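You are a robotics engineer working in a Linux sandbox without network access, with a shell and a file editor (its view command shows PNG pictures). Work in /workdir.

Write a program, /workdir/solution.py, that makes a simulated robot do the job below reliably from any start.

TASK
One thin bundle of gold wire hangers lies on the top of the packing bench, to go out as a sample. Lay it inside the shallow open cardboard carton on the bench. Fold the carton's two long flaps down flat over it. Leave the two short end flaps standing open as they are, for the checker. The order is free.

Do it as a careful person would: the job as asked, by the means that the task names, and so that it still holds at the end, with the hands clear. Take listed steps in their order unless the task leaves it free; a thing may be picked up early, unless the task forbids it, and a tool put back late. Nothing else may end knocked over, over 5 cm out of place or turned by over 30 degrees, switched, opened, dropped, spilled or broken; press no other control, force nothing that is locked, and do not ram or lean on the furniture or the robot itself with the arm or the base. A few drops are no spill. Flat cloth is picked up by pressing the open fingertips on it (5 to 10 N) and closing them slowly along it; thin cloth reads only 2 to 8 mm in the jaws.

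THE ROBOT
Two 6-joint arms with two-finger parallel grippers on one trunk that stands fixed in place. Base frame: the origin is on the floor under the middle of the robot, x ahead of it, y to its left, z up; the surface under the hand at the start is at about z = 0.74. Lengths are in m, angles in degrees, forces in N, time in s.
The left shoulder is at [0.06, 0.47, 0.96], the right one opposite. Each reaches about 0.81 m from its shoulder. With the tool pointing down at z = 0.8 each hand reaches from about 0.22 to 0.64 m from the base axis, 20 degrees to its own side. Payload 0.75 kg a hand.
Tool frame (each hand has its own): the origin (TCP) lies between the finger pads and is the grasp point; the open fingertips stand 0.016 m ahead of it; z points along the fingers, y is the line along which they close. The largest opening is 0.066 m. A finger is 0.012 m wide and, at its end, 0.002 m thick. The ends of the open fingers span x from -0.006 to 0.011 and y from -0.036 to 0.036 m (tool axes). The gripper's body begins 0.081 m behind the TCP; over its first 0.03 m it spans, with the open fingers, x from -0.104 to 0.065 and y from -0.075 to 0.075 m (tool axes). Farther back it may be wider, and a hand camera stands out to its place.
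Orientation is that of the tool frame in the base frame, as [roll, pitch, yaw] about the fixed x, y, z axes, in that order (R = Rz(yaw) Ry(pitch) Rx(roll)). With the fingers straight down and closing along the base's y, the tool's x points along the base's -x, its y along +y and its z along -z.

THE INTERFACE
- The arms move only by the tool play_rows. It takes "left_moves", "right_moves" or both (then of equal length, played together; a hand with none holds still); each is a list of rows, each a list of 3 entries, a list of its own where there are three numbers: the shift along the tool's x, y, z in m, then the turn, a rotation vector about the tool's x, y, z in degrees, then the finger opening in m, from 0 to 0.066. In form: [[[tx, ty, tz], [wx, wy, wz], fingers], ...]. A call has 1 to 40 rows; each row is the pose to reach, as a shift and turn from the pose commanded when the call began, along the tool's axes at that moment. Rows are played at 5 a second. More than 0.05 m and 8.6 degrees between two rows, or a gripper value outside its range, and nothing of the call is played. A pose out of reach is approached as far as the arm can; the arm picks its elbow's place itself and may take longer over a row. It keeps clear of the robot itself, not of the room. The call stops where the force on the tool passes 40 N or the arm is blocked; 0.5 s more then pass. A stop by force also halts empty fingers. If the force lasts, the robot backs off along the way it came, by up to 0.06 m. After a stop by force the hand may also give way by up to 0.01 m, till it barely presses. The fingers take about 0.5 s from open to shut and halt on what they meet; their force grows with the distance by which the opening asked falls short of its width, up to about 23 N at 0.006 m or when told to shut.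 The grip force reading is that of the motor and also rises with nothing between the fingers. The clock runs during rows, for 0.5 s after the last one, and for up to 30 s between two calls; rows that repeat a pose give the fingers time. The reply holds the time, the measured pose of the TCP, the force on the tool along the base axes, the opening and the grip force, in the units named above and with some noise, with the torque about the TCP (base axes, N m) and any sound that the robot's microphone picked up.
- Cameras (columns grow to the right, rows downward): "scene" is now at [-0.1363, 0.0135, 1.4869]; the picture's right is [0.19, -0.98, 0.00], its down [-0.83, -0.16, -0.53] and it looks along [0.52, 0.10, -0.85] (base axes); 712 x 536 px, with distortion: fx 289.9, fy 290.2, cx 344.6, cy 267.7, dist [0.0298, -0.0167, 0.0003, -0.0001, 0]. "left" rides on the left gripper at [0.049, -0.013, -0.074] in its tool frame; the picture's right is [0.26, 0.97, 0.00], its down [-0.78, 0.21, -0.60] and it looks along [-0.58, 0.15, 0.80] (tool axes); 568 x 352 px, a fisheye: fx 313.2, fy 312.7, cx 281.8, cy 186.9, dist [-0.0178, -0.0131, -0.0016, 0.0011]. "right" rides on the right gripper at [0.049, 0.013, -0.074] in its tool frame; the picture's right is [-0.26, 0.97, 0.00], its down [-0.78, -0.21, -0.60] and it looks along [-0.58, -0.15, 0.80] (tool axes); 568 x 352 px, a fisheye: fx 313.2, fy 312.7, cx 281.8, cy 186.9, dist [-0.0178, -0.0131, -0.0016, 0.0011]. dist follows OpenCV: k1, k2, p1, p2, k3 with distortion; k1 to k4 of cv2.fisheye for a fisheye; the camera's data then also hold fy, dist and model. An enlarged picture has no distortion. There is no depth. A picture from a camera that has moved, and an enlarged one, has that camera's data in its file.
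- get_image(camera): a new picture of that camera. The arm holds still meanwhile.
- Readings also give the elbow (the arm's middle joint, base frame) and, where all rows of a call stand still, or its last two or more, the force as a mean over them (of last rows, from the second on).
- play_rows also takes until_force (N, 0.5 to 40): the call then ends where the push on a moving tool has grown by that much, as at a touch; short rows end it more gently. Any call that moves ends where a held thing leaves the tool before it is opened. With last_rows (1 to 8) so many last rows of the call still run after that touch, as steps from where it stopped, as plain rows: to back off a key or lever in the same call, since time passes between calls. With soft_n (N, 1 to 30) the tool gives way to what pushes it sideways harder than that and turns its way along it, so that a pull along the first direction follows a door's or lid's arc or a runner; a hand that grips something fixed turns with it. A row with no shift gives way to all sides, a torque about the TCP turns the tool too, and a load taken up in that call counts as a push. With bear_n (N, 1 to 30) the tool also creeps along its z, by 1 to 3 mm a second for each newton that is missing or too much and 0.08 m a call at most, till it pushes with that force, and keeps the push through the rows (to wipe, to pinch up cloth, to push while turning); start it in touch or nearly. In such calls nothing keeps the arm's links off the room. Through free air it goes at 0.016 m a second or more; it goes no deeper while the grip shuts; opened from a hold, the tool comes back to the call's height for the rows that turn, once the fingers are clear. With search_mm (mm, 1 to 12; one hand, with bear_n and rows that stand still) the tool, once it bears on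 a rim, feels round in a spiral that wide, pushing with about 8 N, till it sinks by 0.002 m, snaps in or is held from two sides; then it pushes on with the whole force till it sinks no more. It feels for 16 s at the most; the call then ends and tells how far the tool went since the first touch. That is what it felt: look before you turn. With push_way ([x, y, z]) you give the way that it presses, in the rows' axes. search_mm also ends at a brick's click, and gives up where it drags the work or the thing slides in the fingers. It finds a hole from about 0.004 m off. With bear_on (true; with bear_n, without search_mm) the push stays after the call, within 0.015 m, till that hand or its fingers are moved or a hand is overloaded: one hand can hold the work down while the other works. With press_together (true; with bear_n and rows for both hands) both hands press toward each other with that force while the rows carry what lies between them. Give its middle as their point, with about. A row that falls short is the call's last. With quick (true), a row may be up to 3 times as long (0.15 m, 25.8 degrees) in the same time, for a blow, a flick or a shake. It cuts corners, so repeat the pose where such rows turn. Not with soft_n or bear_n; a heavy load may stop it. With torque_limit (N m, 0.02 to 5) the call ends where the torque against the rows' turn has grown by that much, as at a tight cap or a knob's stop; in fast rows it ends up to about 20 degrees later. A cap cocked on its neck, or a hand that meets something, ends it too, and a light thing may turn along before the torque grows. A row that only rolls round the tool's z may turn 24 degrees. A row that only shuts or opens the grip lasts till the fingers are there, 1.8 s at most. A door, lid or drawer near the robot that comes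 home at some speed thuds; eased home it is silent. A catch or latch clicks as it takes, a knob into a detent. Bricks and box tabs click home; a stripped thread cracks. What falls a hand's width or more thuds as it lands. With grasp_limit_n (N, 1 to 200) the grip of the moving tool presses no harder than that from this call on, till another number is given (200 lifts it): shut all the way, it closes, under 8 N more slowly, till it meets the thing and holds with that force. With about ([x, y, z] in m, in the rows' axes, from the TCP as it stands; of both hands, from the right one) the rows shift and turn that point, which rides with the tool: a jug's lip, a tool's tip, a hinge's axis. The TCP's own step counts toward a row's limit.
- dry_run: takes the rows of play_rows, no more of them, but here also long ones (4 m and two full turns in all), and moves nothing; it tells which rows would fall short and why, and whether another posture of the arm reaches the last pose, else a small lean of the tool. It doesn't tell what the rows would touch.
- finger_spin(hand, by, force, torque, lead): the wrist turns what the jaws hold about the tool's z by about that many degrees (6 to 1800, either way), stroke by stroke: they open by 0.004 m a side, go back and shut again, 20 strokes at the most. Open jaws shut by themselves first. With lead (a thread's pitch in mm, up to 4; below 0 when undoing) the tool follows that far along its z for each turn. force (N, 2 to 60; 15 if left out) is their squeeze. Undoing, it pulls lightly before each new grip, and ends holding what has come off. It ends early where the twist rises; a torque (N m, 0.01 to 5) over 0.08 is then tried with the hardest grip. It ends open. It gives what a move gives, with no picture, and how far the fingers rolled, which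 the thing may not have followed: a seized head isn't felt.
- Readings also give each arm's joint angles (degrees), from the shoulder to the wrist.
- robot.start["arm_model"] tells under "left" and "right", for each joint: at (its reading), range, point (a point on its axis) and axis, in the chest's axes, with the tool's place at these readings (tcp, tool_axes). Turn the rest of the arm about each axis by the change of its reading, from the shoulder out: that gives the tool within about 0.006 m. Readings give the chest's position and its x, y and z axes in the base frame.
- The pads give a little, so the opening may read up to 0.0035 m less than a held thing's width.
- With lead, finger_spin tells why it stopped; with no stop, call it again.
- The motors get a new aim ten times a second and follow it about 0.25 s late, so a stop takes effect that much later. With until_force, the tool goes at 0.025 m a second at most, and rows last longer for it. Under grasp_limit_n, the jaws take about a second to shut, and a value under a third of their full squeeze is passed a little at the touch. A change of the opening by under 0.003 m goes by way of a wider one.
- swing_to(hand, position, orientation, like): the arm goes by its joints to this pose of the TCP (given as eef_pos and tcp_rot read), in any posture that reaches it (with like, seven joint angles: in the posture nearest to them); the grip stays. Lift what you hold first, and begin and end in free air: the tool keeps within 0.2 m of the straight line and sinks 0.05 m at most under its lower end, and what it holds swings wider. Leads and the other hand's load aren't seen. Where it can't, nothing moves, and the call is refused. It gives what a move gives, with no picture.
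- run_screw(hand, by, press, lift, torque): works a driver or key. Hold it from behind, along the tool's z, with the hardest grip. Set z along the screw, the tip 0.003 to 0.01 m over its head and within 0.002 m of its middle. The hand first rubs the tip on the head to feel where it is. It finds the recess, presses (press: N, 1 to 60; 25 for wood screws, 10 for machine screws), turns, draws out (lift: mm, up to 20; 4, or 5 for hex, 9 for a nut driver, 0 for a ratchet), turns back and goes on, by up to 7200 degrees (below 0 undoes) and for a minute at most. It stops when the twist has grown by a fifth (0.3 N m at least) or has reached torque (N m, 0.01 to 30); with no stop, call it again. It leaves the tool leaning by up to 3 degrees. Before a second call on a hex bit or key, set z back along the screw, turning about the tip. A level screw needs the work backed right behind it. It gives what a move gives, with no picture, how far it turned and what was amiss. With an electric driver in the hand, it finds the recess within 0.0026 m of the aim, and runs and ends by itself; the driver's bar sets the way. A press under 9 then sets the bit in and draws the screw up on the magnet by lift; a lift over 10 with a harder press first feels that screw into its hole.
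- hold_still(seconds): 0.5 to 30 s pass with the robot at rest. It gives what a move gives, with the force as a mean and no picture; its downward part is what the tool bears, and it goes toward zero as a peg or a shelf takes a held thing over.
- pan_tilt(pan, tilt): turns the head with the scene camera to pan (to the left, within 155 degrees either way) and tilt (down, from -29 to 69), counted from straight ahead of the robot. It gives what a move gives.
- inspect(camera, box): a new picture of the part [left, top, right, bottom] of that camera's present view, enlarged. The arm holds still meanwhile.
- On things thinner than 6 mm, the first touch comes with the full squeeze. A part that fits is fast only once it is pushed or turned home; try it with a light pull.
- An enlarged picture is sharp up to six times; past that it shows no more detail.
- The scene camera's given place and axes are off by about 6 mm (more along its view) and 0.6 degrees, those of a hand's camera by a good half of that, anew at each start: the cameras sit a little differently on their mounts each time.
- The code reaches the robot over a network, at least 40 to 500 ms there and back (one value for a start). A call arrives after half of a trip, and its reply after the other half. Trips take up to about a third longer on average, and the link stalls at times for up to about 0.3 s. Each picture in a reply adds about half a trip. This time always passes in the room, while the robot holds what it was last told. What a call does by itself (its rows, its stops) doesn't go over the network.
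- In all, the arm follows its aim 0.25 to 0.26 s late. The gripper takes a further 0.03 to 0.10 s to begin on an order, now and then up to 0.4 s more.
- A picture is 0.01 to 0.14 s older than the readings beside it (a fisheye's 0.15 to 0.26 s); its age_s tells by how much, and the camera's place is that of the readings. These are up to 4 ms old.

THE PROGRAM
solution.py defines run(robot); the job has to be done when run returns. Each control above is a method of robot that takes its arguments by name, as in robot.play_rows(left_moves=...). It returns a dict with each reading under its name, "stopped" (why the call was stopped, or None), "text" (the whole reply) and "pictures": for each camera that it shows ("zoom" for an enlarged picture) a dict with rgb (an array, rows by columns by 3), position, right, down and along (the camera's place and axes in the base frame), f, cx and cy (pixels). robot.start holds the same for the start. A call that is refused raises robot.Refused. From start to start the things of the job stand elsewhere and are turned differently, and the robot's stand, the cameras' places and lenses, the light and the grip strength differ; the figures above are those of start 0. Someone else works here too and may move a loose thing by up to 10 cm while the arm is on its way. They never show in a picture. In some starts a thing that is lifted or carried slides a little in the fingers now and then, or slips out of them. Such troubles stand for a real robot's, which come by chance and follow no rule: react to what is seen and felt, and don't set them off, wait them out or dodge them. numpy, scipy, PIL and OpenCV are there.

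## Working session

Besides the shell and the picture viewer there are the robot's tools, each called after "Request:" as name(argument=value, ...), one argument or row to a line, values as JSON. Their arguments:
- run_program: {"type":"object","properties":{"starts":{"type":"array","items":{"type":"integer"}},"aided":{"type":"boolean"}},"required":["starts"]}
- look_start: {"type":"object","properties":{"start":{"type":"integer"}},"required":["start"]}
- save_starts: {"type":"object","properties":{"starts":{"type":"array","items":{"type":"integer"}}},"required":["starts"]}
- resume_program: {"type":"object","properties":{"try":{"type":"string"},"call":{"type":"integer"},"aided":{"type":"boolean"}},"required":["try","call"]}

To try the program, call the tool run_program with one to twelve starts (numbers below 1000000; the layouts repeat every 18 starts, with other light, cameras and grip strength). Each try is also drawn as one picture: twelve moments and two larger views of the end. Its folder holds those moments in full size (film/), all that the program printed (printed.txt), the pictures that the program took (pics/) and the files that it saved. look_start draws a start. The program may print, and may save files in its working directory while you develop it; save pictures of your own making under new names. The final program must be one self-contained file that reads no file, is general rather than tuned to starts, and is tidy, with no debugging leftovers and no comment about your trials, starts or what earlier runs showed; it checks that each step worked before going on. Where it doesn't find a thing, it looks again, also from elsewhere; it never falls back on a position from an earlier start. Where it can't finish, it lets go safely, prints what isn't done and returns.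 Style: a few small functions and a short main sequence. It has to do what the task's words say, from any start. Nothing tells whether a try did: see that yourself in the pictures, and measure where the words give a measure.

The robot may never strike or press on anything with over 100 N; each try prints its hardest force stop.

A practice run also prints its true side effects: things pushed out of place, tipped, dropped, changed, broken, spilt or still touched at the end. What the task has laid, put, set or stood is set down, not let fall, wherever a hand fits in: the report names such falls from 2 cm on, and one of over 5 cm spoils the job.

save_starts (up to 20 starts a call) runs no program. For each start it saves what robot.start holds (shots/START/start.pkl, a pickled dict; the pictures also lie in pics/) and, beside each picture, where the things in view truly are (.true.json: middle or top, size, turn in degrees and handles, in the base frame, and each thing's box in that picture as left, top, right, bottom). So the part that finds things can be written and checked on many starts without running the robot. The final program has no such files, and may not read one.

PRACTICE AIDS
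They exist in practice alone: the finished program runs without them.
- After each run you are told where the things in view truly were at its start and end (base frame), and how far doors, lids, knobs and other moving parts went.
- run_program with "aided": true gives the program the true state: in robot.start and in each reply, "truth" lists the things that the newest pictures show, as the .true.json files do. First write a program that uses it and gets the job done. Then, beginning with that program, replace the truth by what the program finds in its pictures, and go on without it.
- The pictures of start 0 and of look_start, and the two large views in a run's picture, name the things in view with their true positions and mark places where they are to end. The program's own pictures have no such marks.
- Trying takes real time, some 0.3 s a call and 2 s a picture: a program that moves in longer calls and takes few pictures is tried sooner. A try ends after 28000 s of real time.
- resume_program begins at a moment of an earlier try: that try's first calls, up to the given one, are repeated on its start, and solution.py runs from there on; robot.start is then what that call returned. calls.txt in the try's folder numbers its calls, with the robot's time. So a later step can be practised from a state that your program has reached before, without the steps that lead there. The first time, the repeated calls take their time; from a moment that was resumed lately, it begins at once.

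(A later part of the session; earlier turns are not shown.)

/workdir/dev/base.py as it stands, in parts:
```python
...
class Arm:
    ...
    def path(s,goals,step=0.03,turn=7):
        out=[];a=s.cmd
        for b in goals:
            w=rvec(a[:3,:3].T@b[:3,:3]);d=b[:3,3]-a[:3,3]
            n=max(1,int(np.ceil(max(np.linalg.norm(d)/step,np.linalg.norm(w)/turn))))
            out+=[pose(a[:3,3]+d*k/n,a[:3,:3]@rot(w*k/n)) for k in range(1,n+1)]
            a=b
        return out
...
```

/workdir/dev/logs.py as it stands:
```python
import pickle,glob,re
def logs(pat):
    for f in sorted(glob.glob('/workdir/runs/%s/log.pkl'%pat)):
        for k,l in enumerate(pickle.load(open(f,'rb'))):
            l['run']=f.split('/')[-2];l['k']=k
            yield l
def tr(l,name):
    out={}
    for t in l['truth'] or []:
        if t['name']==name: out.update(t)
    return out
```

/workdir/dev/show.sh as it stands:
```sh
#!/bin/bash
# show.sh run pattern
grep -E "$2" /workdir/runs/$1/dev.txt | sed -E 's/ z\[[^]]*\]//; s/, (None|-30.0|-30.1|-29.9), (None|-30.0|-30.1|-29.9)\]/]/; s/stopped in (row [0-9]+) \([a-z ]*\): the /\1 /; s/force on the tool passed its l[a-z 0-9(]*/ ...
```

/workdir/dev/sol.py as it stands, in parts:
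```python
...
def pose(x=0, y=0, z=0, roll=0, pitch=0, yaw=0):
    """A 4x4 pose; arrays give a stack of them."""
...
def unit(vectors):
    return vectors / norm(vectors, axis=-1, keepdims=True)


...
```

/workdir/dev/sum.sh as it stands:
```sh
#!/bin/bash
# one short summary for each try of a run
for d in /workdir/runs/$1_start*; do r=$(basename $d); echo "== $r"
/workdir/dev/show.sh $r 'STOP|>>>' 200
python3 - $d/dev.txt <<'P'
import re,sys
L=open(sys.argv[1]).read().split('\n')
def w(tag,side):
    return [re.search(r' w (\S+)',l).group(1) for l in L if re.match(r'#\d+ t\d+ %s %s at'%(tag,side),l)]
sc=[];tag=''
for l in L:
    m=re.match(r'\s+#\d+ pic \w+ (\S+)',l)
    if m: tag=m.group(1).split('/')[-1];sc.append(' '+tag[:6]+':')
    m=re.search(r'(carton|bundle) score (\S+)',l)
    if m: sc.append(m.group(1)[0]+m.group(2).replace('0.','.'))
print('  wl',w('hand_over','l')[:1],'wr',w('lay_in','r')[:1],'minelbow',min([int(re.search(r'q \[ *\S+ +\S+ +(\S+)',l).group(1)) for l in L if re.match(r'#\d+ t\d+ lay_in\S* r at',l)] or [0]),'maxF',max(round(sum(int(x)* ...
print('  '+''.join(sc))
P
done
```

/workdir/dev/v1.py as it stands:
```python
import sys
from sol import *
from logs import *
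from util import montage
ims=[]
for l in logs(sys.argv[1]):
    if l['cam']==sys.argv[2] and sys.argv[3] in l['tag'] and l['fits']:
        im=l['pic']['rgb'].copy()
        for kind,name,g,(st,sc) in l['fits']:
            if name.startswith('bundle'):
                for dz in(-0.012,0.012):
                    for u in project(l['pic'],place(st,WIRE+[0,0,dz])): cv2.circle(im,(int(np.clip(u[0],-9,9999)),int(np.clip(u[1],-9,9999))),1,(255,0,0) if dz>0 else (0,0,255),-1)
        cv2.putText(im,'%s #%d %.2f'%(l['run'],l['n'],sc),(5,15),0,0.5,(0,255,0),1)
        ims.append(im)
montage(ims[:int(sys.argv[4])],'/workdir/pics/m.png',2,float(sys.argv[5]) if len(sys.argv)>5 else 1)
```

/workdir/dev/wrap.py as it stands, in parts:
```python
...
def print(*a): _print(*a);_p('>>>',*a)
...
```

Request:
run_program(
  starts=[56,61,69,68,46,23],
  aided=true,
)

```text
start 56: the program ran to its end; ended at 238 s after 112 calls; force stops 0; side effects: none; picture: runs/021_start56/film.png
truly, at the start (base frame, m): thin hanger bundle middle [0.378, 0.503, 0.754], turned -90.0 degrees; sample carton top [0.404, -0.043, 0.748], turned 106.0 degrees; sample carton back flap middle [0.297, -0.074, 0.864], turned to -10.0 degrees (shut 90.0, open 0.0); sample carton front flap middle [0.519, -0.01, 0.862], turned to -20.0 degrees (shut 90.0, open 0.0); sample carton right flap middle [0.339, 0.182, 0.853], turned to -30.0 degrees (shut 90.0, open 0.0); sample carton left flap middle [0.469, -0.268, 0.853], turned to -30.0 degrees (shut 90.0, open 0.0); sample carton middle [0.404, -0.043, 0.777], turned 106.0 degrees; marker pen middle [0.41, 0.305, 0.749], turned -35.0 degrees; rubber stamp middle [0.5, 0.3, 0.779], turned -90.0 degrees; print key middle [0.659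, 0.312, 0.832], slid to -0.0 (shut 0.0, open 0.003); lot card middle [0.415, 0.435, 0.74], turned -87.0 degrees; printer power switch middle [0.658, 0.377, 0.834], slid to 0.0 (shut 0.0, open 0.016); sponge middle [0.53, 0.485, 0.756]; label printer middle [0.7, 0.34, 0.784], turned -90.0 degrees; wire hanger middle [0.725, 0.015, 0.887], turned -90.0 degrees; printer lid middle [0.739, 0.338, 0.833], turned to -0.0 degrees (shut 0.0, open 105.0)
truly, at the end (base frame, m): thin hanger bundle middle [0.41, -0.037, 0.761], turned -74.0 degrees; sample carton back flap middle [0.353, -0.055, 0.817], turned to 90.0 degrees (shut 90.0, open 0.0); sample carton front flap middle [0.459, -0.024, 0.817], turned to 89.7 degrees (shut 90.0, open 0.0); old returns label middle [0.45, -0.46, 1.011], turned -86.0 degrees; sample carton right flap middle [0.342, 0.186, 0.853], turned to -30.1 degrees (shut 90.0, open 0.0); lot card middle [0.415, 0.435, 0.74], turned -87.0 degrees; marker pen middle [0.41, 0.305, 0.749], turned -35.0 degrees; sample carton left flap middle [0.471, -0.265, 0.853], turned to -30.1 degrees (shut 90.0, open 0.0); sponge middle [0.53, 0.485, 0.756]; rubber stamp middle [0.5, 0.3, 0.779], turned -90.0 degrees; sealed cardboard box middle [0.548, -0.522, 0.942], turned -92.0 degrees; printer power switch middle [0.658, 0.377, 0.834], slid to 0.0 (shut 0.0, open 0.016)
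truly, parts that move: sample carton back flap turns from 90 (shut) to 0 (open) degrees: -10 at the start, -10 to 90.1 on the way, 90 at the end; sample carton front flap turns from 90 (shut) to 0 (open) degrees: -20 at the start, -30.4 to 90.1 on the way, 89.7 at the end; sample carton right flap turns from 90 (shut) to 0 (open) degrees: -30 at the start, -30.1 to -30 on the way, -30.1 at the end; sample carton left flap turns from 90 (shut) to 0 (open) degrees: -30 at the start, -30.1 to -30 on the way, -30.1 at the end; print key slides from 0 (shut) to 3 (open) mm: -0 at the start, -0 to -0 on the way, -0 at the end; printer power switch slides from 0 (shut) to 16 (open) mm: 0 at the start, 0 to 0 on the way, 0 at the end; printer lid turns from 0 (shut) to 105 (open) degrees: -0 at the start, -0 to -0 on the way, -0 at the end; label drawer slides from 0 (shut) to 340 (open) mm: 0 at the start, 0 to 0 on the way, 0 at the end
Done: the bundle lies in the carton under the two folded long flaps.

start 61: the program ran to its end; ended at 444 s after 175 calls; force stops 1, the hardest at 40 N; side effects: sample carton was pushed out of place; picture: runs/021_start61/film.png
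truly, at the start (base frame, m): thin hanger bundle middle [0.428, 0.453, 0.754], turned -90.0 degrees; sample carton top [0.5, -0.078, 0.748], turned -71.0 degrees; sample carton back flap middle [0.605, -0.041, 0.864], turned to -10.0 degrees (shut 90.0, open 0.0); sample carton front flap middle [0.388, -0.118, 0.862], turned to -20.0 degrees (shut 90.0, open 0.0); sample carton left flap middle [0.422, 0.143, 0.853], turned to -30.0 degrees (shut 90.0, open 0.0); marker pen middle [0.46, 0.255, 0.749], turned -35.0 degrees; rubber stamp middle [0.55, 0.25, 0.779], turned -90.0 degrees; sample carton right flap middle [0.578, -0.299, 0.853], turned to -30.0 degrees (shut 90.0, open 0.0); sample carton middle [0.5, -0.078, 0.777], turned -71.0 degrees; old returns label middle [0.5, -0.51, 1.011], turned -86.0 degrees; lot card middle [0.465, 0.385, 0.74], turned -87.0 degrees
truly, at the end (base frame, m): thin hanger bundle middle [0.438, -0.079, 0.802], turned -65.0 degrees; sample carton top [0.413, -0.108, 0.748], turned -72.0 degrees; sample carton back flap middle [0.554, -0.063, 0.831], turned to -73.1 degrees (shut 90.0, open 0.0); sample carton front flap middle [0.285, -0.148, 0.852], turned to -41.7 degrees (shut 90.0, open 0.0); old returns label middle [0.5, -0.51, 1.011], turned -86.0 degrees; lot card middle [0.465, 0.385, 0.74], turned -87.0 degrees; sample carton right flap middle [0.484, -0.332, 0.853], turned to -31.1 degrees (shut 90.0, open 0.0); sample carton left flap middle [0.342, 0.116, 0.853], turned to -29.8 degrees (shut 90.0, open 0.0); marker pen middle [0.46, 0.255, 0.749], turned -35.0 degrees; sponge middle [0.58, 0.435, 0.756]; rubber stamp middle [0.55, 0.25, 0.779], turned -90.0 degrees
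truly, parts that move: sample carton back flap turns from 90 (shut) to 0 (open) degrees: -10 at the start, -73.2 to -10 on the way, -73.1 at the end; sample carton front flap turns from 90 (shut) to 0 (open) degrees: -20 at the start, -56.3 to -20 on the way, -41.7 at the end; sample carton left flap turns from 90 (shut) to 0 (open) degrees: -30 at the start, -30 to -29.8 on the way, -29.8 at the end; sample carton right flap turns from 90 (shut) to 0 (open) degrees: -30 at the start, -31.1 to -29.9 on the way, -31.1 at the end; printer power switch slides from 0 (shut) to 16 (open) mm: 0 at the start, 0 to 0 on the way, 0 at the end; print key slides from 0 (shut) to 3 (open) mm: -0 at the start, -0 to -0 on the way, -0 at the end
Setback: the bundle is caught on the rim
Setback: the bundle is caught on the rim
Setback: the bundle is caught on the rim
Setback: the bundle is caught on the rim
Setback: the bundle is caught on the rim
Not done: the bundle is not in the carton and the long flaps are not folded (the bundle is caught on the rim).

start 69: the program ran to its end; ended at 231 s after 110 calls; force stops 0; side effects: none; picture: runs/021_start69/film.png
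truly, at the start (base frame, m): thin hanger bundle middle [0.378, 0.453, 0.754], turned -90.0 degrees; sample carton top [0.473, -0.122, 0.748], turned -67.0 degrees; sample carton back flap middle [0.575, -0.078, 0.864], turned to -10.0 degrees (shut 90.0, open 0.0); sample carton front flap middle [0.364, -0.17, 0.862], turned to -20.0 degrees (shut 90.0, open 0.0); sample carton left flap middle [0.38, 0.093, 0.853], turned to -30.0 degrees (shut 90.0, open 0.0); old returns label middle [0.45, -0.51, 1.011], turned -86.0 degrees; marker pen middle [0.41, 0.255, 0.749], turned -35.0 degrees; sample carton right flap middle [0.566, -0.337, 0.853], turned to -30.0 degrees (shut 90.0, open 0.0); rubber stamp middle [0.5, 0.25, 0.779], turned -90.0 degrees; sample carton middle [0.473, -0.122, 0.777], turned -67.0 degrees; lot card middle [0.415, 0.385, 0.74], turned -87.0 degrees; print key middle [0.659, 0.262, 0.832], slid to -0.0 (shut 0.0, open 0.003); sealed cardboard box middle [0.548, -0.572, 0.942], turned -92.0 degrees; printer power switch middle [0.658, 0.327, 0.834], slid to 0.0 (shut 0.0, open 0.016); wire hanger middle [0.725, -0.035, 0.887], turned -90.0 degrees
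truly, at the end (base frame, m): thin hanger bundle middle [0.479, -0.116, 0.761], turned -66.0 degrees; sample carton back flap middle [0.534, -0.093, 0.817], turned to 89.7 degrees (shut 90.0, open 0.0); sample carton front flap middle [0.432, -0.138, 0.817], turned to 90.0 degrees (shut 90.0, open 0.0); old returns label middle [0.45, -0.51, 1.011], turned -86.0 degrees; lot card middle [0.411, 0.383, 0.74], turned -88.0 degrees; sponge middle [0.53, 0.435, 0.756]; marker pen middle [0.41, 0.255, 0.749], turned -35.0 degrees; rubber stamp middle [0.5, 0.25, 0.779], turned -90.0 degrees; sample carton left flap middle [0.387, 0.098, 0.853], turned to -30.1 degrees (shut 90.0, open 0.0)
truly, parts that move: sample carton back flap turns from 90 (shut) to 0 (open) degrees: -10 at the start, -10.1 to 90.1 on the way, 89.7 at the end; sample carton front flap turns from 90 (shut) to 0 (open) degrees: -20 at the start, -20 to 90.3 on the way, 90 at the end; sample carton left flap turns from 90 (shut) to 0 (open) degrees: -30 at the start, -30.1 to -30 on the way, -30.1 at the end; sample carton right flap turns from 90 (shut) to 0 (open) degrees: -30 at the start, -30.1 to -30 on the way, -30.1 at the end; print key slides from 0 (shut) to 3 (open) mm: -0 at the start, -0 to -0 on the way, -0 at the end; printer power switch slides from 0 (shut) to 16 (open) mm: 0 at the start, 0 to 0 on the way, 0 at the end; label drawer slides from 0 (shut) to 340 (open) mm: 0 at the start, 0 to 0 on the way, 0 at the end; printer lid turns from 0 (shut) to 105 (open) degrees: -0 at the start, -0 to -0 on the way, -0 at the end
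Done: the bundle lies in the carton under the two folded long flaps.

start 68: the program ran to its end; ended at 227 s after 104 calls; force stops 0; side effects: none; picture: runs/021_start68/film.png
truly, at the start (base frame, m): thin hanger bundle middle [0.378, 0.453, 0.754], turned -90.0 degrees; sample carton top [0.464, -0.053, 0.748], turned -96.0 degrees; sample carton back flap middle [0.575, -0.064, 0.864], turned to -10.0 degrees (shut 90.0, open 0.0); sample carton front flap middle [0.345, -0.042, 0.862], turned to -20.0 degrees (shut 90.0, open 0.0); sample carton left flap middle [0.486, 0.18, 0.853], turned to -30.0 degrees (shut 90.0, open 0.0); sample carton right flap middle [0.442, -0.286, 0.853], turned to -30.0 degrees (shut 90.0, open 0.0); marker pen middle [0.41, 0.255, 0.749], turned -35.0 degrees; rubber stamp middle [0.5, 0.25, 0.779], turned -90.0 degrees; sample carton middle [0.464, -0.053, 0.777], turned -96.0 degrees; lot card middle [0.415, 0.385, 0.74], turned -87.0 degrees; print key middle [0.659, 0.262, 0.832], slid to -0.0 (shut 0.0, open 0.003); old returns label middle [0.45, -0.51, 1.011], turned -86.0 degrees; printer power switch middle [0.658, 0.327, 0.834], slid to 0.0 (shut 0.0, open 0.016); sponge middle [0.53, 0.435, 0.756]
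truly, at the end (base frame, m): thin hanger bundle middle [0.472, -0.047, 0.761], turned -96.0 degrees; sample carton back flap middle [0.523, -0.054, 0.817], turned to 89.8 degrees (shut 90.0, open 0.0); sample carton front flap middle [0.413, -0.043, 0.817], turned to 90.0 degrees (shut 90.0, open 0.0); old returns label middle [0.45, -0.51, 1.011], turned -86.0 degrees; lot card middle [0.415, 0.385, 0.74], turned -87.0 degrees; sample carton right flap middle [0.445, -0.282, 0.853], turned to -30.1 degrees (shut 90.0, open 0.0); sponge middle [0.53, 0.435, 0.756]; sample carton left flap middle [0.491, 0.184, 0.853], turned to -30.1 degrees (shut 90.0, open 0.0); marker pen middle [0.41, 0.255, 0.749], turned -35.0 degrees; rubber stamp middle [0.5, 0.25, 0.779], turned -90.0 degrees
truly, parts that move: sample carton back flap turns from 90 (shut) to 0 (open) degrees: -10 at the start, -19.9 to 90.3 on the way, 89.8 at the end; sample carton front flap turns from 90 (shut) to 0 (open) degrees: -20 at the start, -20 to 90.1 on the way, 90 at the end; sample carton left flap turns from 90 (shut) to 0 (open) degrees: -30 at the start, -30.1 to -30 on the way, -30.1 at the end; sample carton right flap turns from 90 (shut) to 0 (open) degrees: -30 at the start, -30.1 to -30 on the way, -30.1 at the end; print key slides from 0 (shut) to 3 (open) mm: -0 at the start, -0 to -0 on the way, -0 at the end; printer power switch slides from 0 (shut) to 16 (open) mm: 0 at the start, 0 to 0 on the way, 0 at the end; label drawer slides from 0 (shut) to 340 (open) mm: 0 at the start, 0 to 0 on the way, 0 at the end
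Done: the bundle lies in the carton under the two folded long flaps.

start 46: the program ran to its end; ended at 318 s after 143 calls; force stops 1, the hardest at 50 N; side effects: none; picture: runs/021_start46/film.png
truly, at the start (base frame, m): thin hanger bundle middle [0.478, 0.403, 0.754], turned -90.0 degrees; sample carton top [0.526, -0.219, 0.748], turned 17.0 degrees; sample carton back flap middle [0.493, -0.113, 0.864], turned to -10.0 degrees (shut 90.0, open 0.0); sample carton front flap middle [0.562, -0.333, 0.862], turned to -20.0 degrees (shut 90.0, open 0.0); sample carton left flap middle [0.302, -0.289, 0.853], turned to -30.0 degrees (shut 90.0, open 0.0); sample carton middle [0.526, -0.219, 0.777], turned 17.0 degrees; emergency stop middle [0.3, 0.97, 0.898], slid to 0.0 (shut 0.0, open 0.009); old returns label middle [0.55, -0.56, 1.011], turned -86.0 degrees; drive stop button middle [0.205, 0.965, 0.87], slid to -0.0 (shut 0.0, open 0.005)
truly, at the end (base frame, m): thin hanger bundle middle [0.541, -0.23, 0.761], turned -162.0 degrees; sample carton top [0.53, -0.235, 0.748], turned 17.0 degrees; sample carton back flap middle [0.514, -0.182, 0.817], turned to 90.0 degrees (shut 90.0, open 0.0); sample carton front flap middle [0.547, -0.288, 0.817], turned to 89.7 degrees (shut 90.0, open 0.0); sample carton left flap middle [0.307, -0.304, 0.853], turned to -30.1 degrees (shut 90.0, open 0.0); lot card middle [0.515, 0.335, 0.74], turned -87.0 degrees; old returns label middle [0.55, -0.56, 1.011], turned -86.0 degrees
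truly, parts that move: sample carton back flap turns from 90 (shut) to 0 (open) degrees: -10 at the start, -10 to 90.3 on the way, 90 at the end; sample carton front flap turns from 90 (shut) to 0 (open) degrees: -20 at the start, -20 to 90.3 on the way, 89.7 at the end; sample carton left flap turns from 90 (shut) to 0 (open) degrees: -30 at the start, -30.1 to -29.9 on the way, -30.1 at the end; emergency stop slides from 0 (shut) to 9 (open) mm: 0 at the start, 0 to 0 on the way, 0 at the end; drive stop button slides from 0 (shut) to 5 (open) mm: -0 at the start, -0 to -0 on the way, -0 at the end; printer power switch slides from 0 (shut) to 16 (open) mm: 0 at the start, 0 to 0 on the way, 0 at the end; label drawer slides from 0 (shut) to 340 (open) mm: 0 at the start, 0 to 0 on the way, 0 at the end; print key slides from 0 (shut) to 3 (open) mm: -0 at the start, -0 to -0 on the way, -0 at the end
Setback: the bundle slipped out of the left hand
Done: the bundle lies in the carton under the two folded long flaps.

start 23: the program ran to its end; ended at 219 s after 106 calls; force stops 1, the hardest at 40 N; side effects: none; picture: runs/021_start23/film.png
truly, at the start (base frame, m): thin hanger bundle middle [0.428, 0.503, 0.754], turned -90.0 degrees; sample carton top [0.46, -0.132, 0.748], turned 173.0 degrees; sample carton back flap middle [0.447, -0.243, 0.864], turned to -10.0 degrees (shut 90.0, open 0.0); sample carton front flap middle [0.473, -0.014, 0.862], turned to -20.0 degrees (shut 90.0, open 0.0); sample carton right flap middle [0.227, -0.106, 0.853], turned to -30.0 degrees (shut 90.0, open 0.0); sample carton middle [0.46, -0.132, 0.777], turned 173.0 degrees; sample carton left flap middle [0.693, -0.159, 0.853], turned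 to -30.0 degrees (shut 90.0, open 0.0); marker pen middle [0.46, 0.305, 0.749], turned -35.0 degrees; rubber stamp middle [0.55, 0.3, 0.779], turned -90.0 degrees
truly, at the end (base frame, m): thin hanger bundle middle [0.475, -0.139, 0.761], turned 173.0 degrees; sample carton back flap middle [0.457, -0.195, 0.817], turned to 90.0 degrees (shut 90.0, open 0.0); sample carton front flap middle [0.47, -0.085, 0.817], turned to 89.7 degrees (shut 90.0, open 0.0); old returns label middle [0.5, -0.46, 1.011], turned -86.0 degrees; sample carton right flap middle [0.231, -0.112, 0.853], turned to -30.1 degrees (shut 90.0, open 0.0); lot card middle [0.465, 0.435, 0.74], turned -87.0 degrees; marker pen middle [0.46, 0.305, 0.749], turned -35.0 degrees; rubber stamp middle [0.55, 0.3, 0.779], turned -90.0 degrees; sponge middle [0.58, 0.485, 0.756]
truly, parts that move: sample carton back flap turns from 90 (shut) to 0 (open) degrees: -10 at the start, -10 to 90.3 on the way, 90 at the end; sample carton front flap turns from 90 (shut) to 0 (open) degrees: -20 at the start, -20 to 90.1 on the way, 89.7 at the end; sample carton right flap turns from 90 (shut) to 0 (open) degrees: -30 at the start, -30.1 to -30 on the way, -30.1 at the end; sample carton left flap turns from 90 (shut) to 0 (open) degrees: -30 at the start, -30.1 to -30 on the way, -30.1 at the end; printer power switch slides from 0 (shut) to 16 (open) mm: 0 at the start, 0 to 0 on the way, 0 at the end; print key slides from 0 (shut) to 3 (open) mm: -0 at the start, -0 to -0 on the way, -0 at the end
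Done: the bundle lies in the carton under the two folded long flaps.
```

```bash
cd /workdir; dev/sum.sh 021; dev/show.sh 021_start61 'lay_in|hand_over|>>>|score' 230 | grep -v ' pic ' | sed -E 's/ q \[[^]]*\]//' | sed -n '8,62p'
```

```text
== 021_start23
#69 t137 lay_in/lower r at [0.4421, -0.1446, 0.7658] err [3 1 18] [-0.9 -1. 1.3] F [3 5 4] w 0.0081/31.7 q [50 39 98 -44 35 125] STOP row 2 force| B [0.477, -0.138, 0.767] 174.0 tilt 4 C [0.466, -0.13
>>> Done: the bundle lies in the carton under the two folded long flaps.
  wl ['0.0081/31.7'] wr ['0.0078/32.1'] minelbow 91 maxF 28
   find: find:c.62 is_lai:c.68b.00b.00b.00b.00b.01b.01 find: find:b.70 home_i:b.63 home_i:b.64 look_a:b.64 look_a:b.66 home_i:b.34 home_i:b.33 look_a:b.65 lay_in:c.53b.53 lay_in:c.54b.57 lay_in:c.56b.56 lay_in:c.62b.54 is_lai:c.68b.63b.63b.64b.03b.03b.04 fold:c.68 fold:c.61 fold:c.65 fold:c.65 fold:c.65 fold:c.62
== 021_start46
#28 t57 pick_up l at [0.4798, 0.4286, 0.9202] err [-1 2 -86] [0.4 1.1 0.2] F [3 1 6] w 0.0/22.5 q [-5 12 107 29 56 96] STOP row 9 held thing left the tool; the commanded p 
>>> Setback: the bundle slipped out of the left hand
#104 t224 lay_in/lower r at [0.5146, -0.2371, 0.7669] err [0 -3 13] [-0.7 -0.4 0. ] F [-5 -2 5] w 0.0069/32.9 q [32 35 108 -75 13 110] STOP row 2 force| B [0.542, -0.229, 0.774] -162.0 tilt 3 C [0.53,
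>>> Done: the bundle lies in the carton under the two folded long flaps.
  wl ['0.0074/33.0'] wr ['0.0069/33.3'] minelbow 96 maxF 31
   find: find:c.69 is_lai:c.73b.01b.01b.01b.00b.01b.01 find: find:b.70 home_i:b.67 home_i:b.65 find: find:c.68 is_lai:c.74b.01b.01b.01b.00b.01b.01 find: find:b.74 home_i:b.60 home_i:b.64 home_i:b.64 look_a:b.69 look_a:b.67 home_i:b.41 look_a:b.65 lay_in:c.59b.54 lay_in:c.61b.57 lay_in:c.68b.58 lay_in:c.68b.52 is_lai:c.72b.28b.28b.28b.02b.02b.53 fold:c.72 fold:c.73 fold:c.72 fold:c.71 fold:c.57 fold:c.72
== 021_start56
>>> Done: the bundle lies in the carton under the two folded long flaps.
  wl ['0.0088/29.1'] wr ['0.0073/29.5'] minelbow 80 maxF 30
   find: find:c.81 is_lai:c.82b-.00b.01b.01b.02b.02b.02 find: find:b.63 home_i:b.64 home_i:b.65 home_i:b.64 look_a:b.55 look_a:b.56 home_i:b.42 home_i:b.39 home_i:b.39 look_a:b.54 lay_in:c.69b.58 lay_in:c.72b.59 lay_in:c.69b.55 lay_in:c.74b.32 is_lai:c.81b.02b.03b.04b.15b.15b.14 fold:c.80 fold:c.82 fold:c.71 fold:c.72 fold:c.58 fold:c.72
== 021_start61
>>> Setback: the bundle is caught on the rim
#66 t158 retreat r at [0.5011, -0.1468, 0.7915] err [-13 -5 -209] [-3. 3. 1.8] F [1 -2 -1] w 0.008/28.5 q [21 44 96 86 46 -121] STOP row 7 force
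>>> Setback: the bundle is caught on the rim
>>> Setback: the bundle is caught on the rim
>>> Setback: the bundle is caught on the rim
>>> Setback: the bundle is caught on the rim
>>> Not done: the bundle is not in the carton and the long flaps are not folded (the bundle is caught on the rim).
  wl ['0.0084/27.8'] wr ['0.0083/28.5'] minelbow 80 maxF 33
   find: find:c.79 is_lai:c.78b.00b.01b.01b.01b.02b.02 find: find:b.72 home_i:b.67 look_a:b.66 look_a:b.62 home_i:b.34 home_i:b.37 home_i:b.37 look_a:b.51 lay_in:c.64b.63 lay_in:c.66b.65 lay_in:c.68b.52 lay_in:c.72b.43 find: find:c.54 look_a:b.58 lay_in:c.54b.62 lay_in:c.53b.64 lay_in:c.56b.66 lay_in:c.56b.66 find: find:c.60 look_a:b.59 lay_in:c.59b.63 lay_in:c.59b.65 lay_in:c.63b.66 lay_in:c.62b.66 find: find:c.60 look_a:b.59 lay_in:c.59b.63 lay_in:c.60b.65 lay_in:c.63b.66 lay_in:c.63b.66 find: find:c.60 look_a:b.58 lay_in:c.59b.64 lay_in:c.60b.64 lay_in:c.64b.66 lay_in:c.62b.66
== 021_start68
>>> Done: the bundle lies in the carton under the two folded long flaps.
  wl ['0.0076/32.6'] wr ['0.0074/33.3'] minelbow 74 maxF 36
   find: find:c.83 is_lai:c.83b.01b.01b.01b.01b.01b.01 find: find:b.55 home_i:b.61 home_i:b.63 look_a:b.53 look_a:b.56 home_i:b.36 home_i:b.37 look_a:b.60 lay_in:c.73b.65 lay_in:c.79b.66 lay_in:c.71b.67 lay_in:c.75b.39 is_lai:c.84b.02b.03b.04b.16b.16b.16 fold:c.84 fold:c.85 fold:c.74 fold:c.74 fold:c.61 fold:c.74
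== 021_start69
>>> Done: the bundle lies in the carton under the two folded long flaps.
  wl ['0.0082/28.2'] wr ['0.0072/28.0'] minelbow 71 maxF 28
   find: find:c.74 is_lai:c.75b.00b.01b.01b.01b.02b.02 find: find:b.72 home_i:b.62 home_i:b.64 look_a:b.64 look_a:b.65 home_i:b.39 home_i:b.37 look_a:b.65 lay_in:c.62b.61 lay_in:c.66b.64 lay_in:c.62b.65 lay_in:c.64b.63 is_lai:c.74b.02b.02b.02b.26b.26b.25 fold:c.73 fold:c.74 fold:c.66 fold:c.66 fold:c.57 fold:c.68
 fit bundle score 0.02 state [0.5 -0.078 0.751 2.504 0.695 -69.785] d [-6.3 -5.4 -1.6 3. 0.8 0.6]
 fit bundle score 0.72 state [0.425 0.455 0.756 -0.541 -0.381 -90.088] d [-1. -1.9 0.3 -0.2 1.2 1.1]
 fit bundle score 0.67 state [0.432 0.452 0.76 1.922 -0.242 -92.533] d [7.1 -2.3 4. 2.5 0.1 -2.4]
 track bundle score 0.66 state [0.424 0.459 0.986 8.006 -0.97 -88.718] d [-2.4 1.7 -2.3 1.7 -0.7 4.7]
#28 t67 hand_over l at [0.3212, 0.0409, 1.0108] err [0 7 -7] [1.1 -0.3 -0.7] F [-12 17 -15] w 0.0084/27.8 
 track bundle score 0.62 state [0.307 0.02 1.013 -1.318 -4.717 -101.689] d [-2.2 3.5 -0.2 0.6 -1.8 4. ]
#31 t74 hand_over r at [0.2747, -0.1031, 1.1193] err [-1 -6 0] [-0.3 -0.3 -0.5] F [-6 -13 -8] w 0.0661/0.1 
#32 t76 hand_over r at [0.2839, -0.0402, 1.0746] err [-1 -6 2] [-0.4 -0. 0.1] F [-6 -15 -6] w 0.0661/0.0 
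 fit bundle score 0.34 state [0.299 -0.005 1.018 -2.85 -3.34 -103.183] d [-8.8 -25.6 5.6 -1.5 1.4 -1.5]
#35 t80 hand_over/home_in r at [0.2776, -0.0541, 1.0663] err [1 2 -10] [-1.5 0.2 0.3] F [6 17 6] w 0.0661/0.0 
 fit bundle score 0.37 state [0.299 -0.007 1.018 -3.019 -3.028 -103.306] d [0.8 -1.5 -0.5 -0.2 0.3 -0.1]
#38 t84 hand_over/home_in r at [0.2753, -0.0625, 1.0768] err [0 2 -10] [-1.3 0.3 0.1] F [8 18 6] w 0.0661/0.0 
 fit bundle score 0.37 state [0.299 -0.007 1.017 -2.978 -2.538 -103.04 ] d [-0.4 -0.2 -1. 0. 0.5 0.3]
#41 t88 hand_over/home_in r at [0.2851, -0.0521, 1.0611] err [-1 -1 8] [0.4 -0.4 0.2] F [0 2 7] w 0.0661/0.0 
#42 t90 hand_over/home_in r at [0.2944, -0.0344, 1.0146] err [-2 2 7] [0.8 -0.7 0.3] F [0 -2 6] w 0.0661/0.0 
#43 t93 hand_over/clasp/grip r at [0.2983, -0.037, 1.012] err [2 -1 5] [0.2 -0.8 -0.4] F [0 -3 4] w 0.007/28.1 | B [0.309, 0.014, 1.01] -101.0 tilt 3 C [0.5, -0.078] -71.0 fl [-10.0, -20.0]
#44 t95 hand_over/let_go/grip l at [0.3202, 0.039, 1.0099] err [-1 5 -8] [1.3 -0.2 -1.4] F [0 0 0] w 0.0401/0.0 | B [0.306, 0.014, 0.987] -99.0 tilt 20 C [0.5, -0.078] -71.0 fl [-10.0, -20.0]
#45 t97 hand_over/let_go l at [0.3144, 0.1304, 1.0578] err [2 -3 -7] [0.4 0.3 0.1] F [12 -11 3] w 0.0401/0.1 
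#46 t101 hand_over/let_go/park l at [0.3018, 0.4502, 1.0791] err [2 0 -1] [-1. 0.6 0.2] F [11 -1 8] w 0.066/0.1 
 track bundle score 0.51 state [0.308 0.016 0.979 0.856 -17.14 -96.403] d [9. 23.4 -19.4 -3.6 -12.9 6.1]
#49 t108 lay_in r at [0.5221, -0.1301, 0.9893] err [-3 -2 -11] [-1.7 0. 1. ] F [-20 -7 -4] w 0.0083/28.5 | B [0.51, -0.079, 0.98] -73.0 tilt 14 C [0.5, -0.078] -71.0 fl [-10.0, -20.0]
 track carton score 0.64 state [0.506 -0.072 0.809 0.48 0.126 109.682 -23.537 -7.374 -30.189 -32.285] d [-0.4 0.4 0.4 0. 0.1 0. ]
 track bundle score 0.63 state [0.504 -0.073 0.984 11.918 -3.517 -70.095] d [-4.7 -0.2 -1.4 -2.5 -2. -0.9]
#52 t119 lay_in r at [0.5308, -0.1269, 0.9527] err [-1 -1 -4] [-1.3 -0.7 1.6] F [2 1 0] w 0.0083/28.3 | B [0.516, -0.076, 0.945] -72.0 tilt 16 C [0.5, -0.078] -71.0 fl [-10.0, -20.0]
 track carton score 0.66 state [0.506 -0.072 0.809 0.545 0.149 109.669 -23.736 -7.432 -30.268 -31.777] d [0.3 0. -0.3 0.1 0. -0. ]
 track bundle score 0.65 state [0.506 -0.07 0.948 13.916 -3.72 -68.809] d [-6.6 0.7 -1.3 -1.8 -4. 1.3]
#55 t129 lay_in r at [0.5336, -0.1273, 0.8937] err [-3 0 -4] [-1.1 -0.9 1.7] F [3 2 0] w 0.0098/27.6 | B [0.518, -0.075, 0.875] -72.0 tilt 21 C [0.5, -0.078] -71.0 fl [-11.8, -20.0]
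 track carton score 0.68 state [0.506 -0.072 0.809 0.594 0.161 109.59 -23.864 -9.238 -30.123 -32.399] d [-0. 0.2 0.1 0. 0. -0.1]
 track bundle score 0.52 state [0.504 -0.072 0.892 11.305 -4.705 -64.934] d [-5.7 -2.8 -2.5 -3.8 -4.8 5.2]
#58 t139 lay_in r at [0.5367, -0.1288, 0.852] err [-3 0 -2] [-1.2 -1. 1.2] F [2 0 0] w 0.0093/28.3 | B [0.524, -0.074, 0.838] -78.0 tilt 19 C [0.5, -0.078] -71.0 fl [-30.1, -20.0]
 track carton score 0.72 state [0.505 -0.071 0.81 0.546 0.086 109.607 -23.538 -22.905 -29.525 -32.746] d [-0.9 0.8 1. -0. -0.1 0. ]
 track bundle score 0.43 state [0.508 -0.069 0.853 13.102 -1.736 -71.695] d [-4.6 1.8 -1.8 -2.1 -1.6 -0.9]
#61 t149 lay_in r at [0.5372, -0.1267, 0.8223] err [-7 1 -2] [-1.2 -0.8 0.8] F [-15 -6 4] w 0.0092/27.9 | B [0.523, -0.072, 0.811] -77.0 tilt 19 C [0.5, -0.078] -71.0 fl [-66.2, -20.2]
#62 t150 lay_in r at [0.5363, -0.129, 0.8193] err [2 5 7] [-0.2 -1. 0.7] F [6 5 4] w 0.0092/28.2 | B [0.522, -0.074, 0.809] -77.0 tilt 19 C [0.5, -0.079] -71.0 fl [-66.2, -24.7]
#63 t152 lay_in r at [0.5355, -0.1319, 0.8099] err [10 6 26] [2.3 -1.2 -0.8] F [-1 0 19] w 0.0104/28.3 | B [0.519, -0.078, 0.803] -75.0 tilt 20 C [0.5, -0.079] -71.0 fl [-67.2, -56.3]
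#64 t154 lay_in r at [0.5344, -0.1314, 0.7991] err [20 10 52] [4. -4.5 -0.8] F [-10 -6 31] w 0.0121/28.2 | B [0.516, -0.079, 0.798] -74.0 tilt 23 C [0.499, -0.079] -71.0 fl [-68.6, -56.3]
>>> Setback: the bundle is caught on the rim
 fit carton score 0.54 state [0.483 -0.083 0.814 -0.647 0.088 -70.707 -11.182 -9.286 -28.094 -29.515] d [6.1 2. -2.4 -0.3 -0. -0.2]
 track bundle score 0.58 state [0.496 -0.086 0.971 6.074 -5.654 -70.136] d [-12.5 33.2 -11.9 -5.7 -28.3 9.4]
#74 t182 lay_in r at [0.5124, -0.1436, 0.967] err [3 -2 -30] [-2.2 1.8 0. ] F [22 9 -13] w 0.0079/27.8 | B [0.497, -0.09, 0.965] -73.0 tilt 14 C [0.481, -0.089] -71.0 fl [-68.5, -56.2]
 track carton score 0.54 state [0.483 -0.084 0.813 -0.688 0.055 -70.643 -11.528 -9.252 -28.328 -29.651] d [0.4 -0.4 -0.5 -0. -0. 0.1]
 track bundle score 0.62 state [0.489 -0.083 0.971 11.707 -2.086 -71.354] d [-3.2 0.5 -0.9 -0.9 -0.7 -0.5]
#77 t191 lay_in r at [0.51, -0.1434, 0.9696] err [2 -3 -2] [-1.1 -1.1 0. ] F [2 2 -2] w 0.008/28.2 | B [0.492, -0.09, 0.97] -72.0 tilt 19 C [0.481, -0.089] -71.0 fl [-68.5, -56.2]
 track carton score 0.53 state [0.483 -0.084 0.813 -0.713 0.063 -70.699 -11.635 -9.169 -28.344 -29.776] d [0.4 0.1 -0.5 -0. 0. -0.1]
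 track bundle score 0.64 state [0.484 -0.083 0.973 17.584 -0.461 -70.906] d [-0.9 1.3 -0.8 -0.6 -0.5 -0.4]
#80 t202 lay_in r at [0.5115, -0.1421, 0.8893] err [-2 -2 -5] [-1. -0.3 -0.4] F [-11 -2 -2] w 0.008/27.5 | B [0.492, -0.088, 0.89] -72.0 tilt 16 C [0.481, -0.089] -71.0 fl [-68.5, -56.2]
 track carton score 0.56 state [0.484 -0.084 0.812 -0.767 0.038 -70.682 -12.218 -8.458 -28.431 -29.76 ] d [0.4 0. -0.7 -0.1 -0. 0. ]
 track bundle score 0.66 state [0.485 -0.081 0.895 14.084 -0.392 -71.359] d [-1.3 -0.3 0.3 -0.1 -0.7 -0.3]
#83 t210 lay_in r at [0.5153, -0.1415, 0.8492] err [-3 -2 -6] [-1.4 0.1 0. ] F [-15 -4 0] w 0.008/28.1 | B [0.494, -0.088, 0.85] -71.0 tilt 16 C [0.481, -0.089] -71.0 fl [-68.5, -56.2]
 track carton score 0.56 state [0.484 -0.084 0.812 -0.807 -0.003 -70.735 -12.331 -8.057 -29.389 -29.747] d [0.3 0.1 -0.5 -0. -0. -0.1]
 track bundle score 0.66 state [0.488 -0.081 0.856 14.697 -0.686 -70.621] d [-0.1 0.2 0.5 -0. -0.6 -0.2]
#86 t219 lay_in r at [0.5159, -0.142, 0.8173] err [-5 -1 -6] [-1.4 -0.2 -0. ] F [-15 -5 2] w 0.008/28.1 | B [0.494, -0.088, 0.819] -71.0 tilt 17 C [0.481, -0.089] -71.0 fl [-68.5, -56.2]
#87 t220 lay_in r at [0.5105, -0.1442, 0.8134] err [2 1 -1] [-0.9 -0.9 -0.2] F [4 2 -1] w 0.008/28.1 | B [0.488, -0.091, 0.815] -71.0 tilt 17 C [0.481, -0.089] -71.0 fl [-68.5, -56.2]
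#88 t222 lay_in r at [0.5108, -0.1469, 0.8065] err [8 1 18] [1.7 0.2 -2. ] F [-11 -4 15] w 0.0082/28.1 | B [0.491, -0.093, 0.81] -72.0 tilt 14 C [0.48, -0.09] -71.0 fl [-68.5, -56.1]
#89 t224 lay_in r at [0.5106, -0.1443, 0.7925] err [18 6 41] [3.6 -0.8 -2.8] F [-10 -6 29] w 0.0131/28.3 | B [0.492, -0.09, 0.797] -73.0 tilt 22 C [0.48, -0.09] -71.0 fl [-68.5, -50.1, -30.6, -29.9]
```

View /workdir/runs/021_start61/film.png

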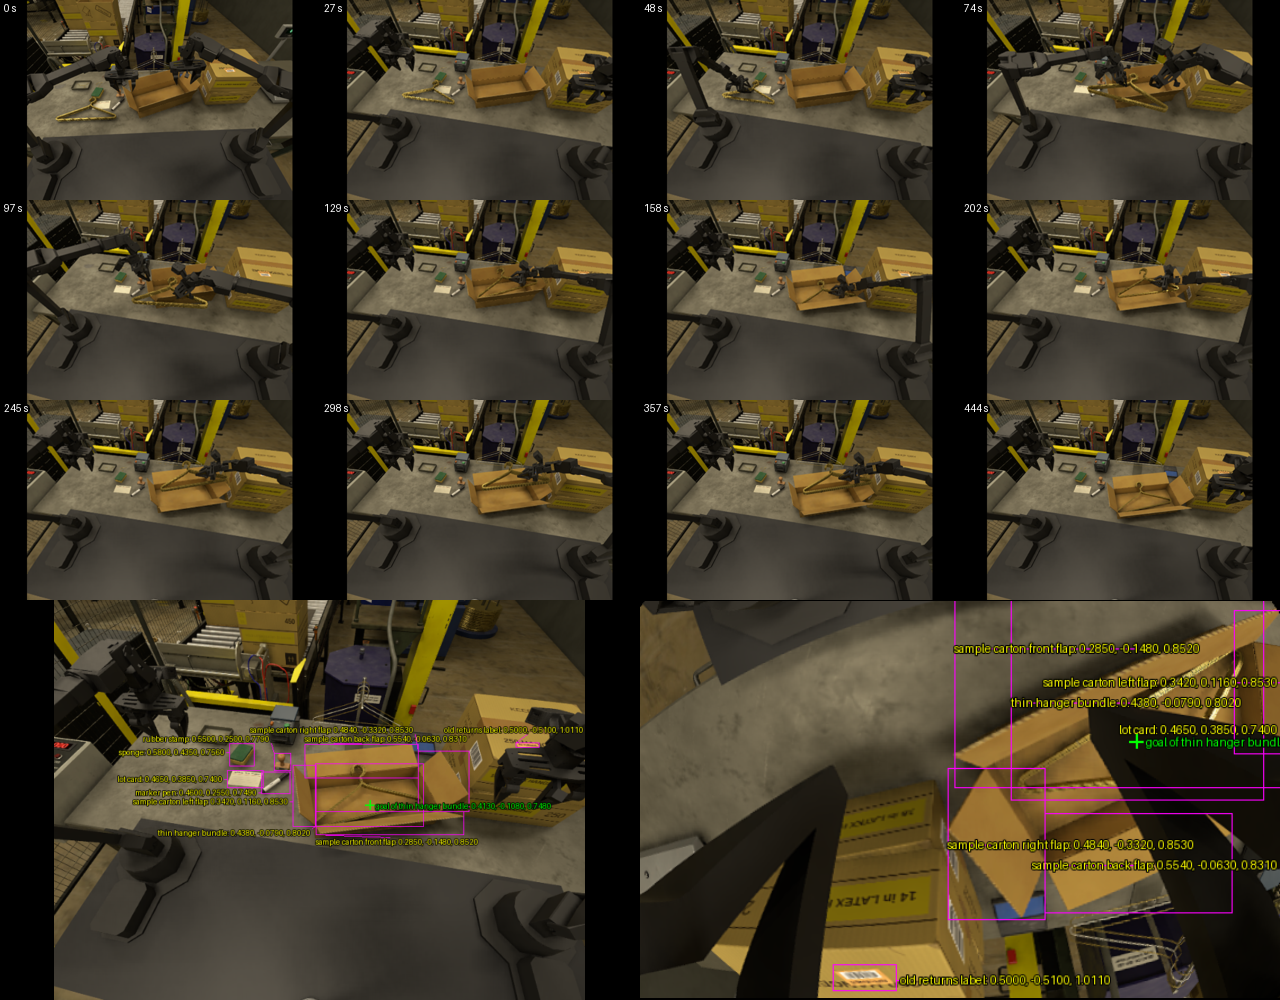

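```bash
cd /workdir; cat > dev/h1.py <<'E'
import sys;sys.path.insert(0,'dev')
from sol import *
from logs import *
np.set_printoptions(suppress=True,linewidth=200)
rows={}
for l in logs('0[12][1-7]_*'):
    if l['tag']!='lay_in' or len(l['fits'])<2 or not l['truth']: continue
    b=tr(l,'thin hanger bundle');c=tr(l,'sample carton')
    if 'centre' not in b or not(c.get('centre') or c.get('top')): continue
    C=np.r_[(c.get('centre') or c.get('top'))[:2],0.817];B=np.array(b['centre'])
    cs,csc=l['fits'][0][3];bs,bsc=l['fits'][-1][3];cam=np.array(l['pic']['position'])
    ray=unit(C-cam);e=(bs[:3]-B)-(cs[:3]-C);F=pose(*bs[:3],yaw=bs[5])[:3,:3]
    rows.setdefault(l['run'],[]).append(np.r_[(cs[:3]-C)@ray*1e3,(bs[:3]-B)@ray*1e3,e@F*1e3,norm(e-ray*(e@ray))*1e3,((bs[5]-b['yaw']-cs[5]+c['yaw']+90)%180-90),csc*100,bsc*100])
print('carton-depth bundle-depth | rel err in bundle axes x y z | off-ray | yaw | scores')
for r,v in rows.items(): print(r,*[x.round().astype(int) for x in v[1:4]])
A=np.array([x for v in rows.values() for x in v[:4]]);print(A.mean(0).round(1),A.std(0).round(1),(A[:,1]-A[:,0]).mean(),(A[:,1]-A[:,0]).std())
E
python3 dev/h1.py; python3 dev/v1.py '021_start61' zoom lay_in 6 0.9
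```

```text
carton-depth bundle-depth | rel err in bundle axes x y z | off-ray | yaw | scores
011_start36 [ 7 -4 -2 -8  8  3 -1 69 64] [ 7 -5 -3 -8  9  1 -1 66 63] [ 7 -4 -2 -7  8  1 -1 69 61]
011_start39 [ -7 -12  -1  -4   4   1   0  71  66] [ -7 -12  -2  -3   4   1   0  68  65] [ -7 -14  -2  -5   5   1  -1  69  62]
012_start40 [ -1 -16   1 -12  11   3  -1  74  62] [  0 -17   1 -11  12   2  -1  70  62] [ -1 -17   2 -11  12   2   0  66  46]
012_start41 [10 -6 10 -3 11  2  0 53 44] [10 -7 11 -3 13  2  0 62 44] [10 -9 12 -2 15  1 -1 67 44]
012_start46 [ 1 -7  5 -4  5  1 -1 62 58] [ 2 -8  6 -5  7  1 -1 64 58] [ 3 -6  7 -3  6  2 -2 70 36]
012_start47 [  5 -10  10   4  11   1   1  48  26] [  5 -10  10   4  11   1   1  48  27] [  4 -11  10   3  11   0   1  58  27]
012_start48
013_start37 [ 0 -9 -2 -6  5  1  0 70 66] [  0 -10  -2  -6   7   1   0  67  63] [  0 -12  -3  -9   7   2   0  67  46]
013_start47 [ 3 -8 -7 -5  8  2  0 54 65] [ 4 -9 -7 -5 10  2  0 54 59] [ 3 -9 -7 -4 10  2  1 48 54]
013_start48 [ 8 -5  9 -5  8  4  0 57 57] [ 9 -6 10 -4 10  3 -1 58 56] [ 9 -5 10 -3 10  2  0 61 54]
016_start37 [-1 -8 -2 -5  4  1  0 68 64] [ 0 -9 -2 -7  6  2  0 67 63] [ -1 -11  -3  -7   6   1   0  67  46]
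016_start45 [ -1 -15  -7  -8   9   3  -1  65  39] [ -1 -17  -8  -8  11   2   0  63  37] [ -2 -16  -6  -7  11   1  -1  68  35]
016_start47 [  6 -13  12   5  14   1   1  40  37] [  5 -13  12   5  13   1   1  56  42] [  5 -12  10   3  14   1   1  58  45]
016_start52 [ 5 -3 -3 -4  7  1  0 67 64] [ 6 -2 -3 -4  6  1 -1 66 63] [ 5 -2 -2 -4  6  1  0 63 35]
017_start54 [ -9 -17  -2  -5   6   1  -1  71  62] [ -8 -16  -3  -5   6   1  -1  67  61] [ -9 -15  -1  -4   5   1  -2  69  56]
017_start56 [  7 -14  -2 -15  15   4   1  76  58] [  8 -12  -3 -13  15   2   1  67  53] [  7 -11  -2 -11  14   2   1  72  30]
017_start57 [ 7  4 -1 -3  2  1  0 69 58] [ 7  3 -1 -3  3  1 -1 66 56] [ 7  2 -2 -4  3  1  0 66 51]
017_start60 [ -5 -19  -6  -8  10   2   1  71  67] [ -5 -19  -5  -8  11   1   0  68  63] [ -6 -18  -3  -7   9   1   1  70  35]
017_start61 [  9  -9  -6 -12  12   2   0  67  66] [  9  -9  -6 -12  12   1   0  65  64] [  8 -10  -5 -12  13   1   1  71  45]
017_start62 [ -1 -14   0 -10   9   3   0  77  65] [  0 -14  -1 -10  10   2  -1  71  64] [  0 -12  -1  -8   9   1   0  71  34]
017_start67 [-3 -5 -1 -3  2  2  2 71 64] [-2 -6  0 -2  2  1  2 64 62] [-1 -4 -1 -3  2  2  1 68 30]
017_start68 [ 9 -3 -2 -9  9  2 -1 79 67] [ 9 -4 -1 -9  9  1 -1 72 67] [ 9 -3 -1 -8  9  1 -1 70 41]
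017_start69 [-6 -5  1 -1 -2  2 -1 66 66] [-6 -6  0 -1 -1  1 -1 63 67] [-6 -7 -1 -1  1  1 -1 64 64]
017_start71 [11  2 -3 -6  6  2 -1 72 63] [12  1 -3 -7  7  2  0 67 64] [11  1 -2 -6  8  1 -1 70 62]
021_start23 [  4 -10   9  -3  11   2   0  54  57] [  3 -11   9  -2  10   0  -1  56  56] [  3 -11  10  -1  11   1  -1  62  54]
021_start46 [ 3 -5  5 -4  5  1 -1 61 57] [ 2 -5  4 -5  5  2 -1 68 58] [ 3 -5  6 -4  4  2 -1 68 52]
021_start56 [  8 -11  -2 -12  13   3   1  72  59] [  7  -9  -2 -11  13   2   1  69  55] [  6 -10  -2 -11  13   2   0  74  32]
021_start61 [ 10 -13  -6 -16  15   3   2  66  65] [  9 -22  -7 -19  25   6   6  68  52] [  8 -23  -5 -21  22   5   6  72  43]
021_start68 [10 -3 -2 -8  9  2 -1 79 66] [ 9 -4 -2 -9  9  2  0 71 67] [ 9 -3 -1 -8  9  1  0 75 39]
021_start69 [-5 -4  1  0 -2  1 -1 66 64] [-5 -6  0 -1  0  1 -2 62 65] [-6 -6  0 -1  0  1 -1 64 63]
[ 2.9 -8.3  0.4 -5.6  8.   1.8  0.  65.  55.2] [ 5.6  5.7  5.2  4.8  4.7  1.   1.2  7.2 11.4] -11.178666068426253 6.216845611281684
```

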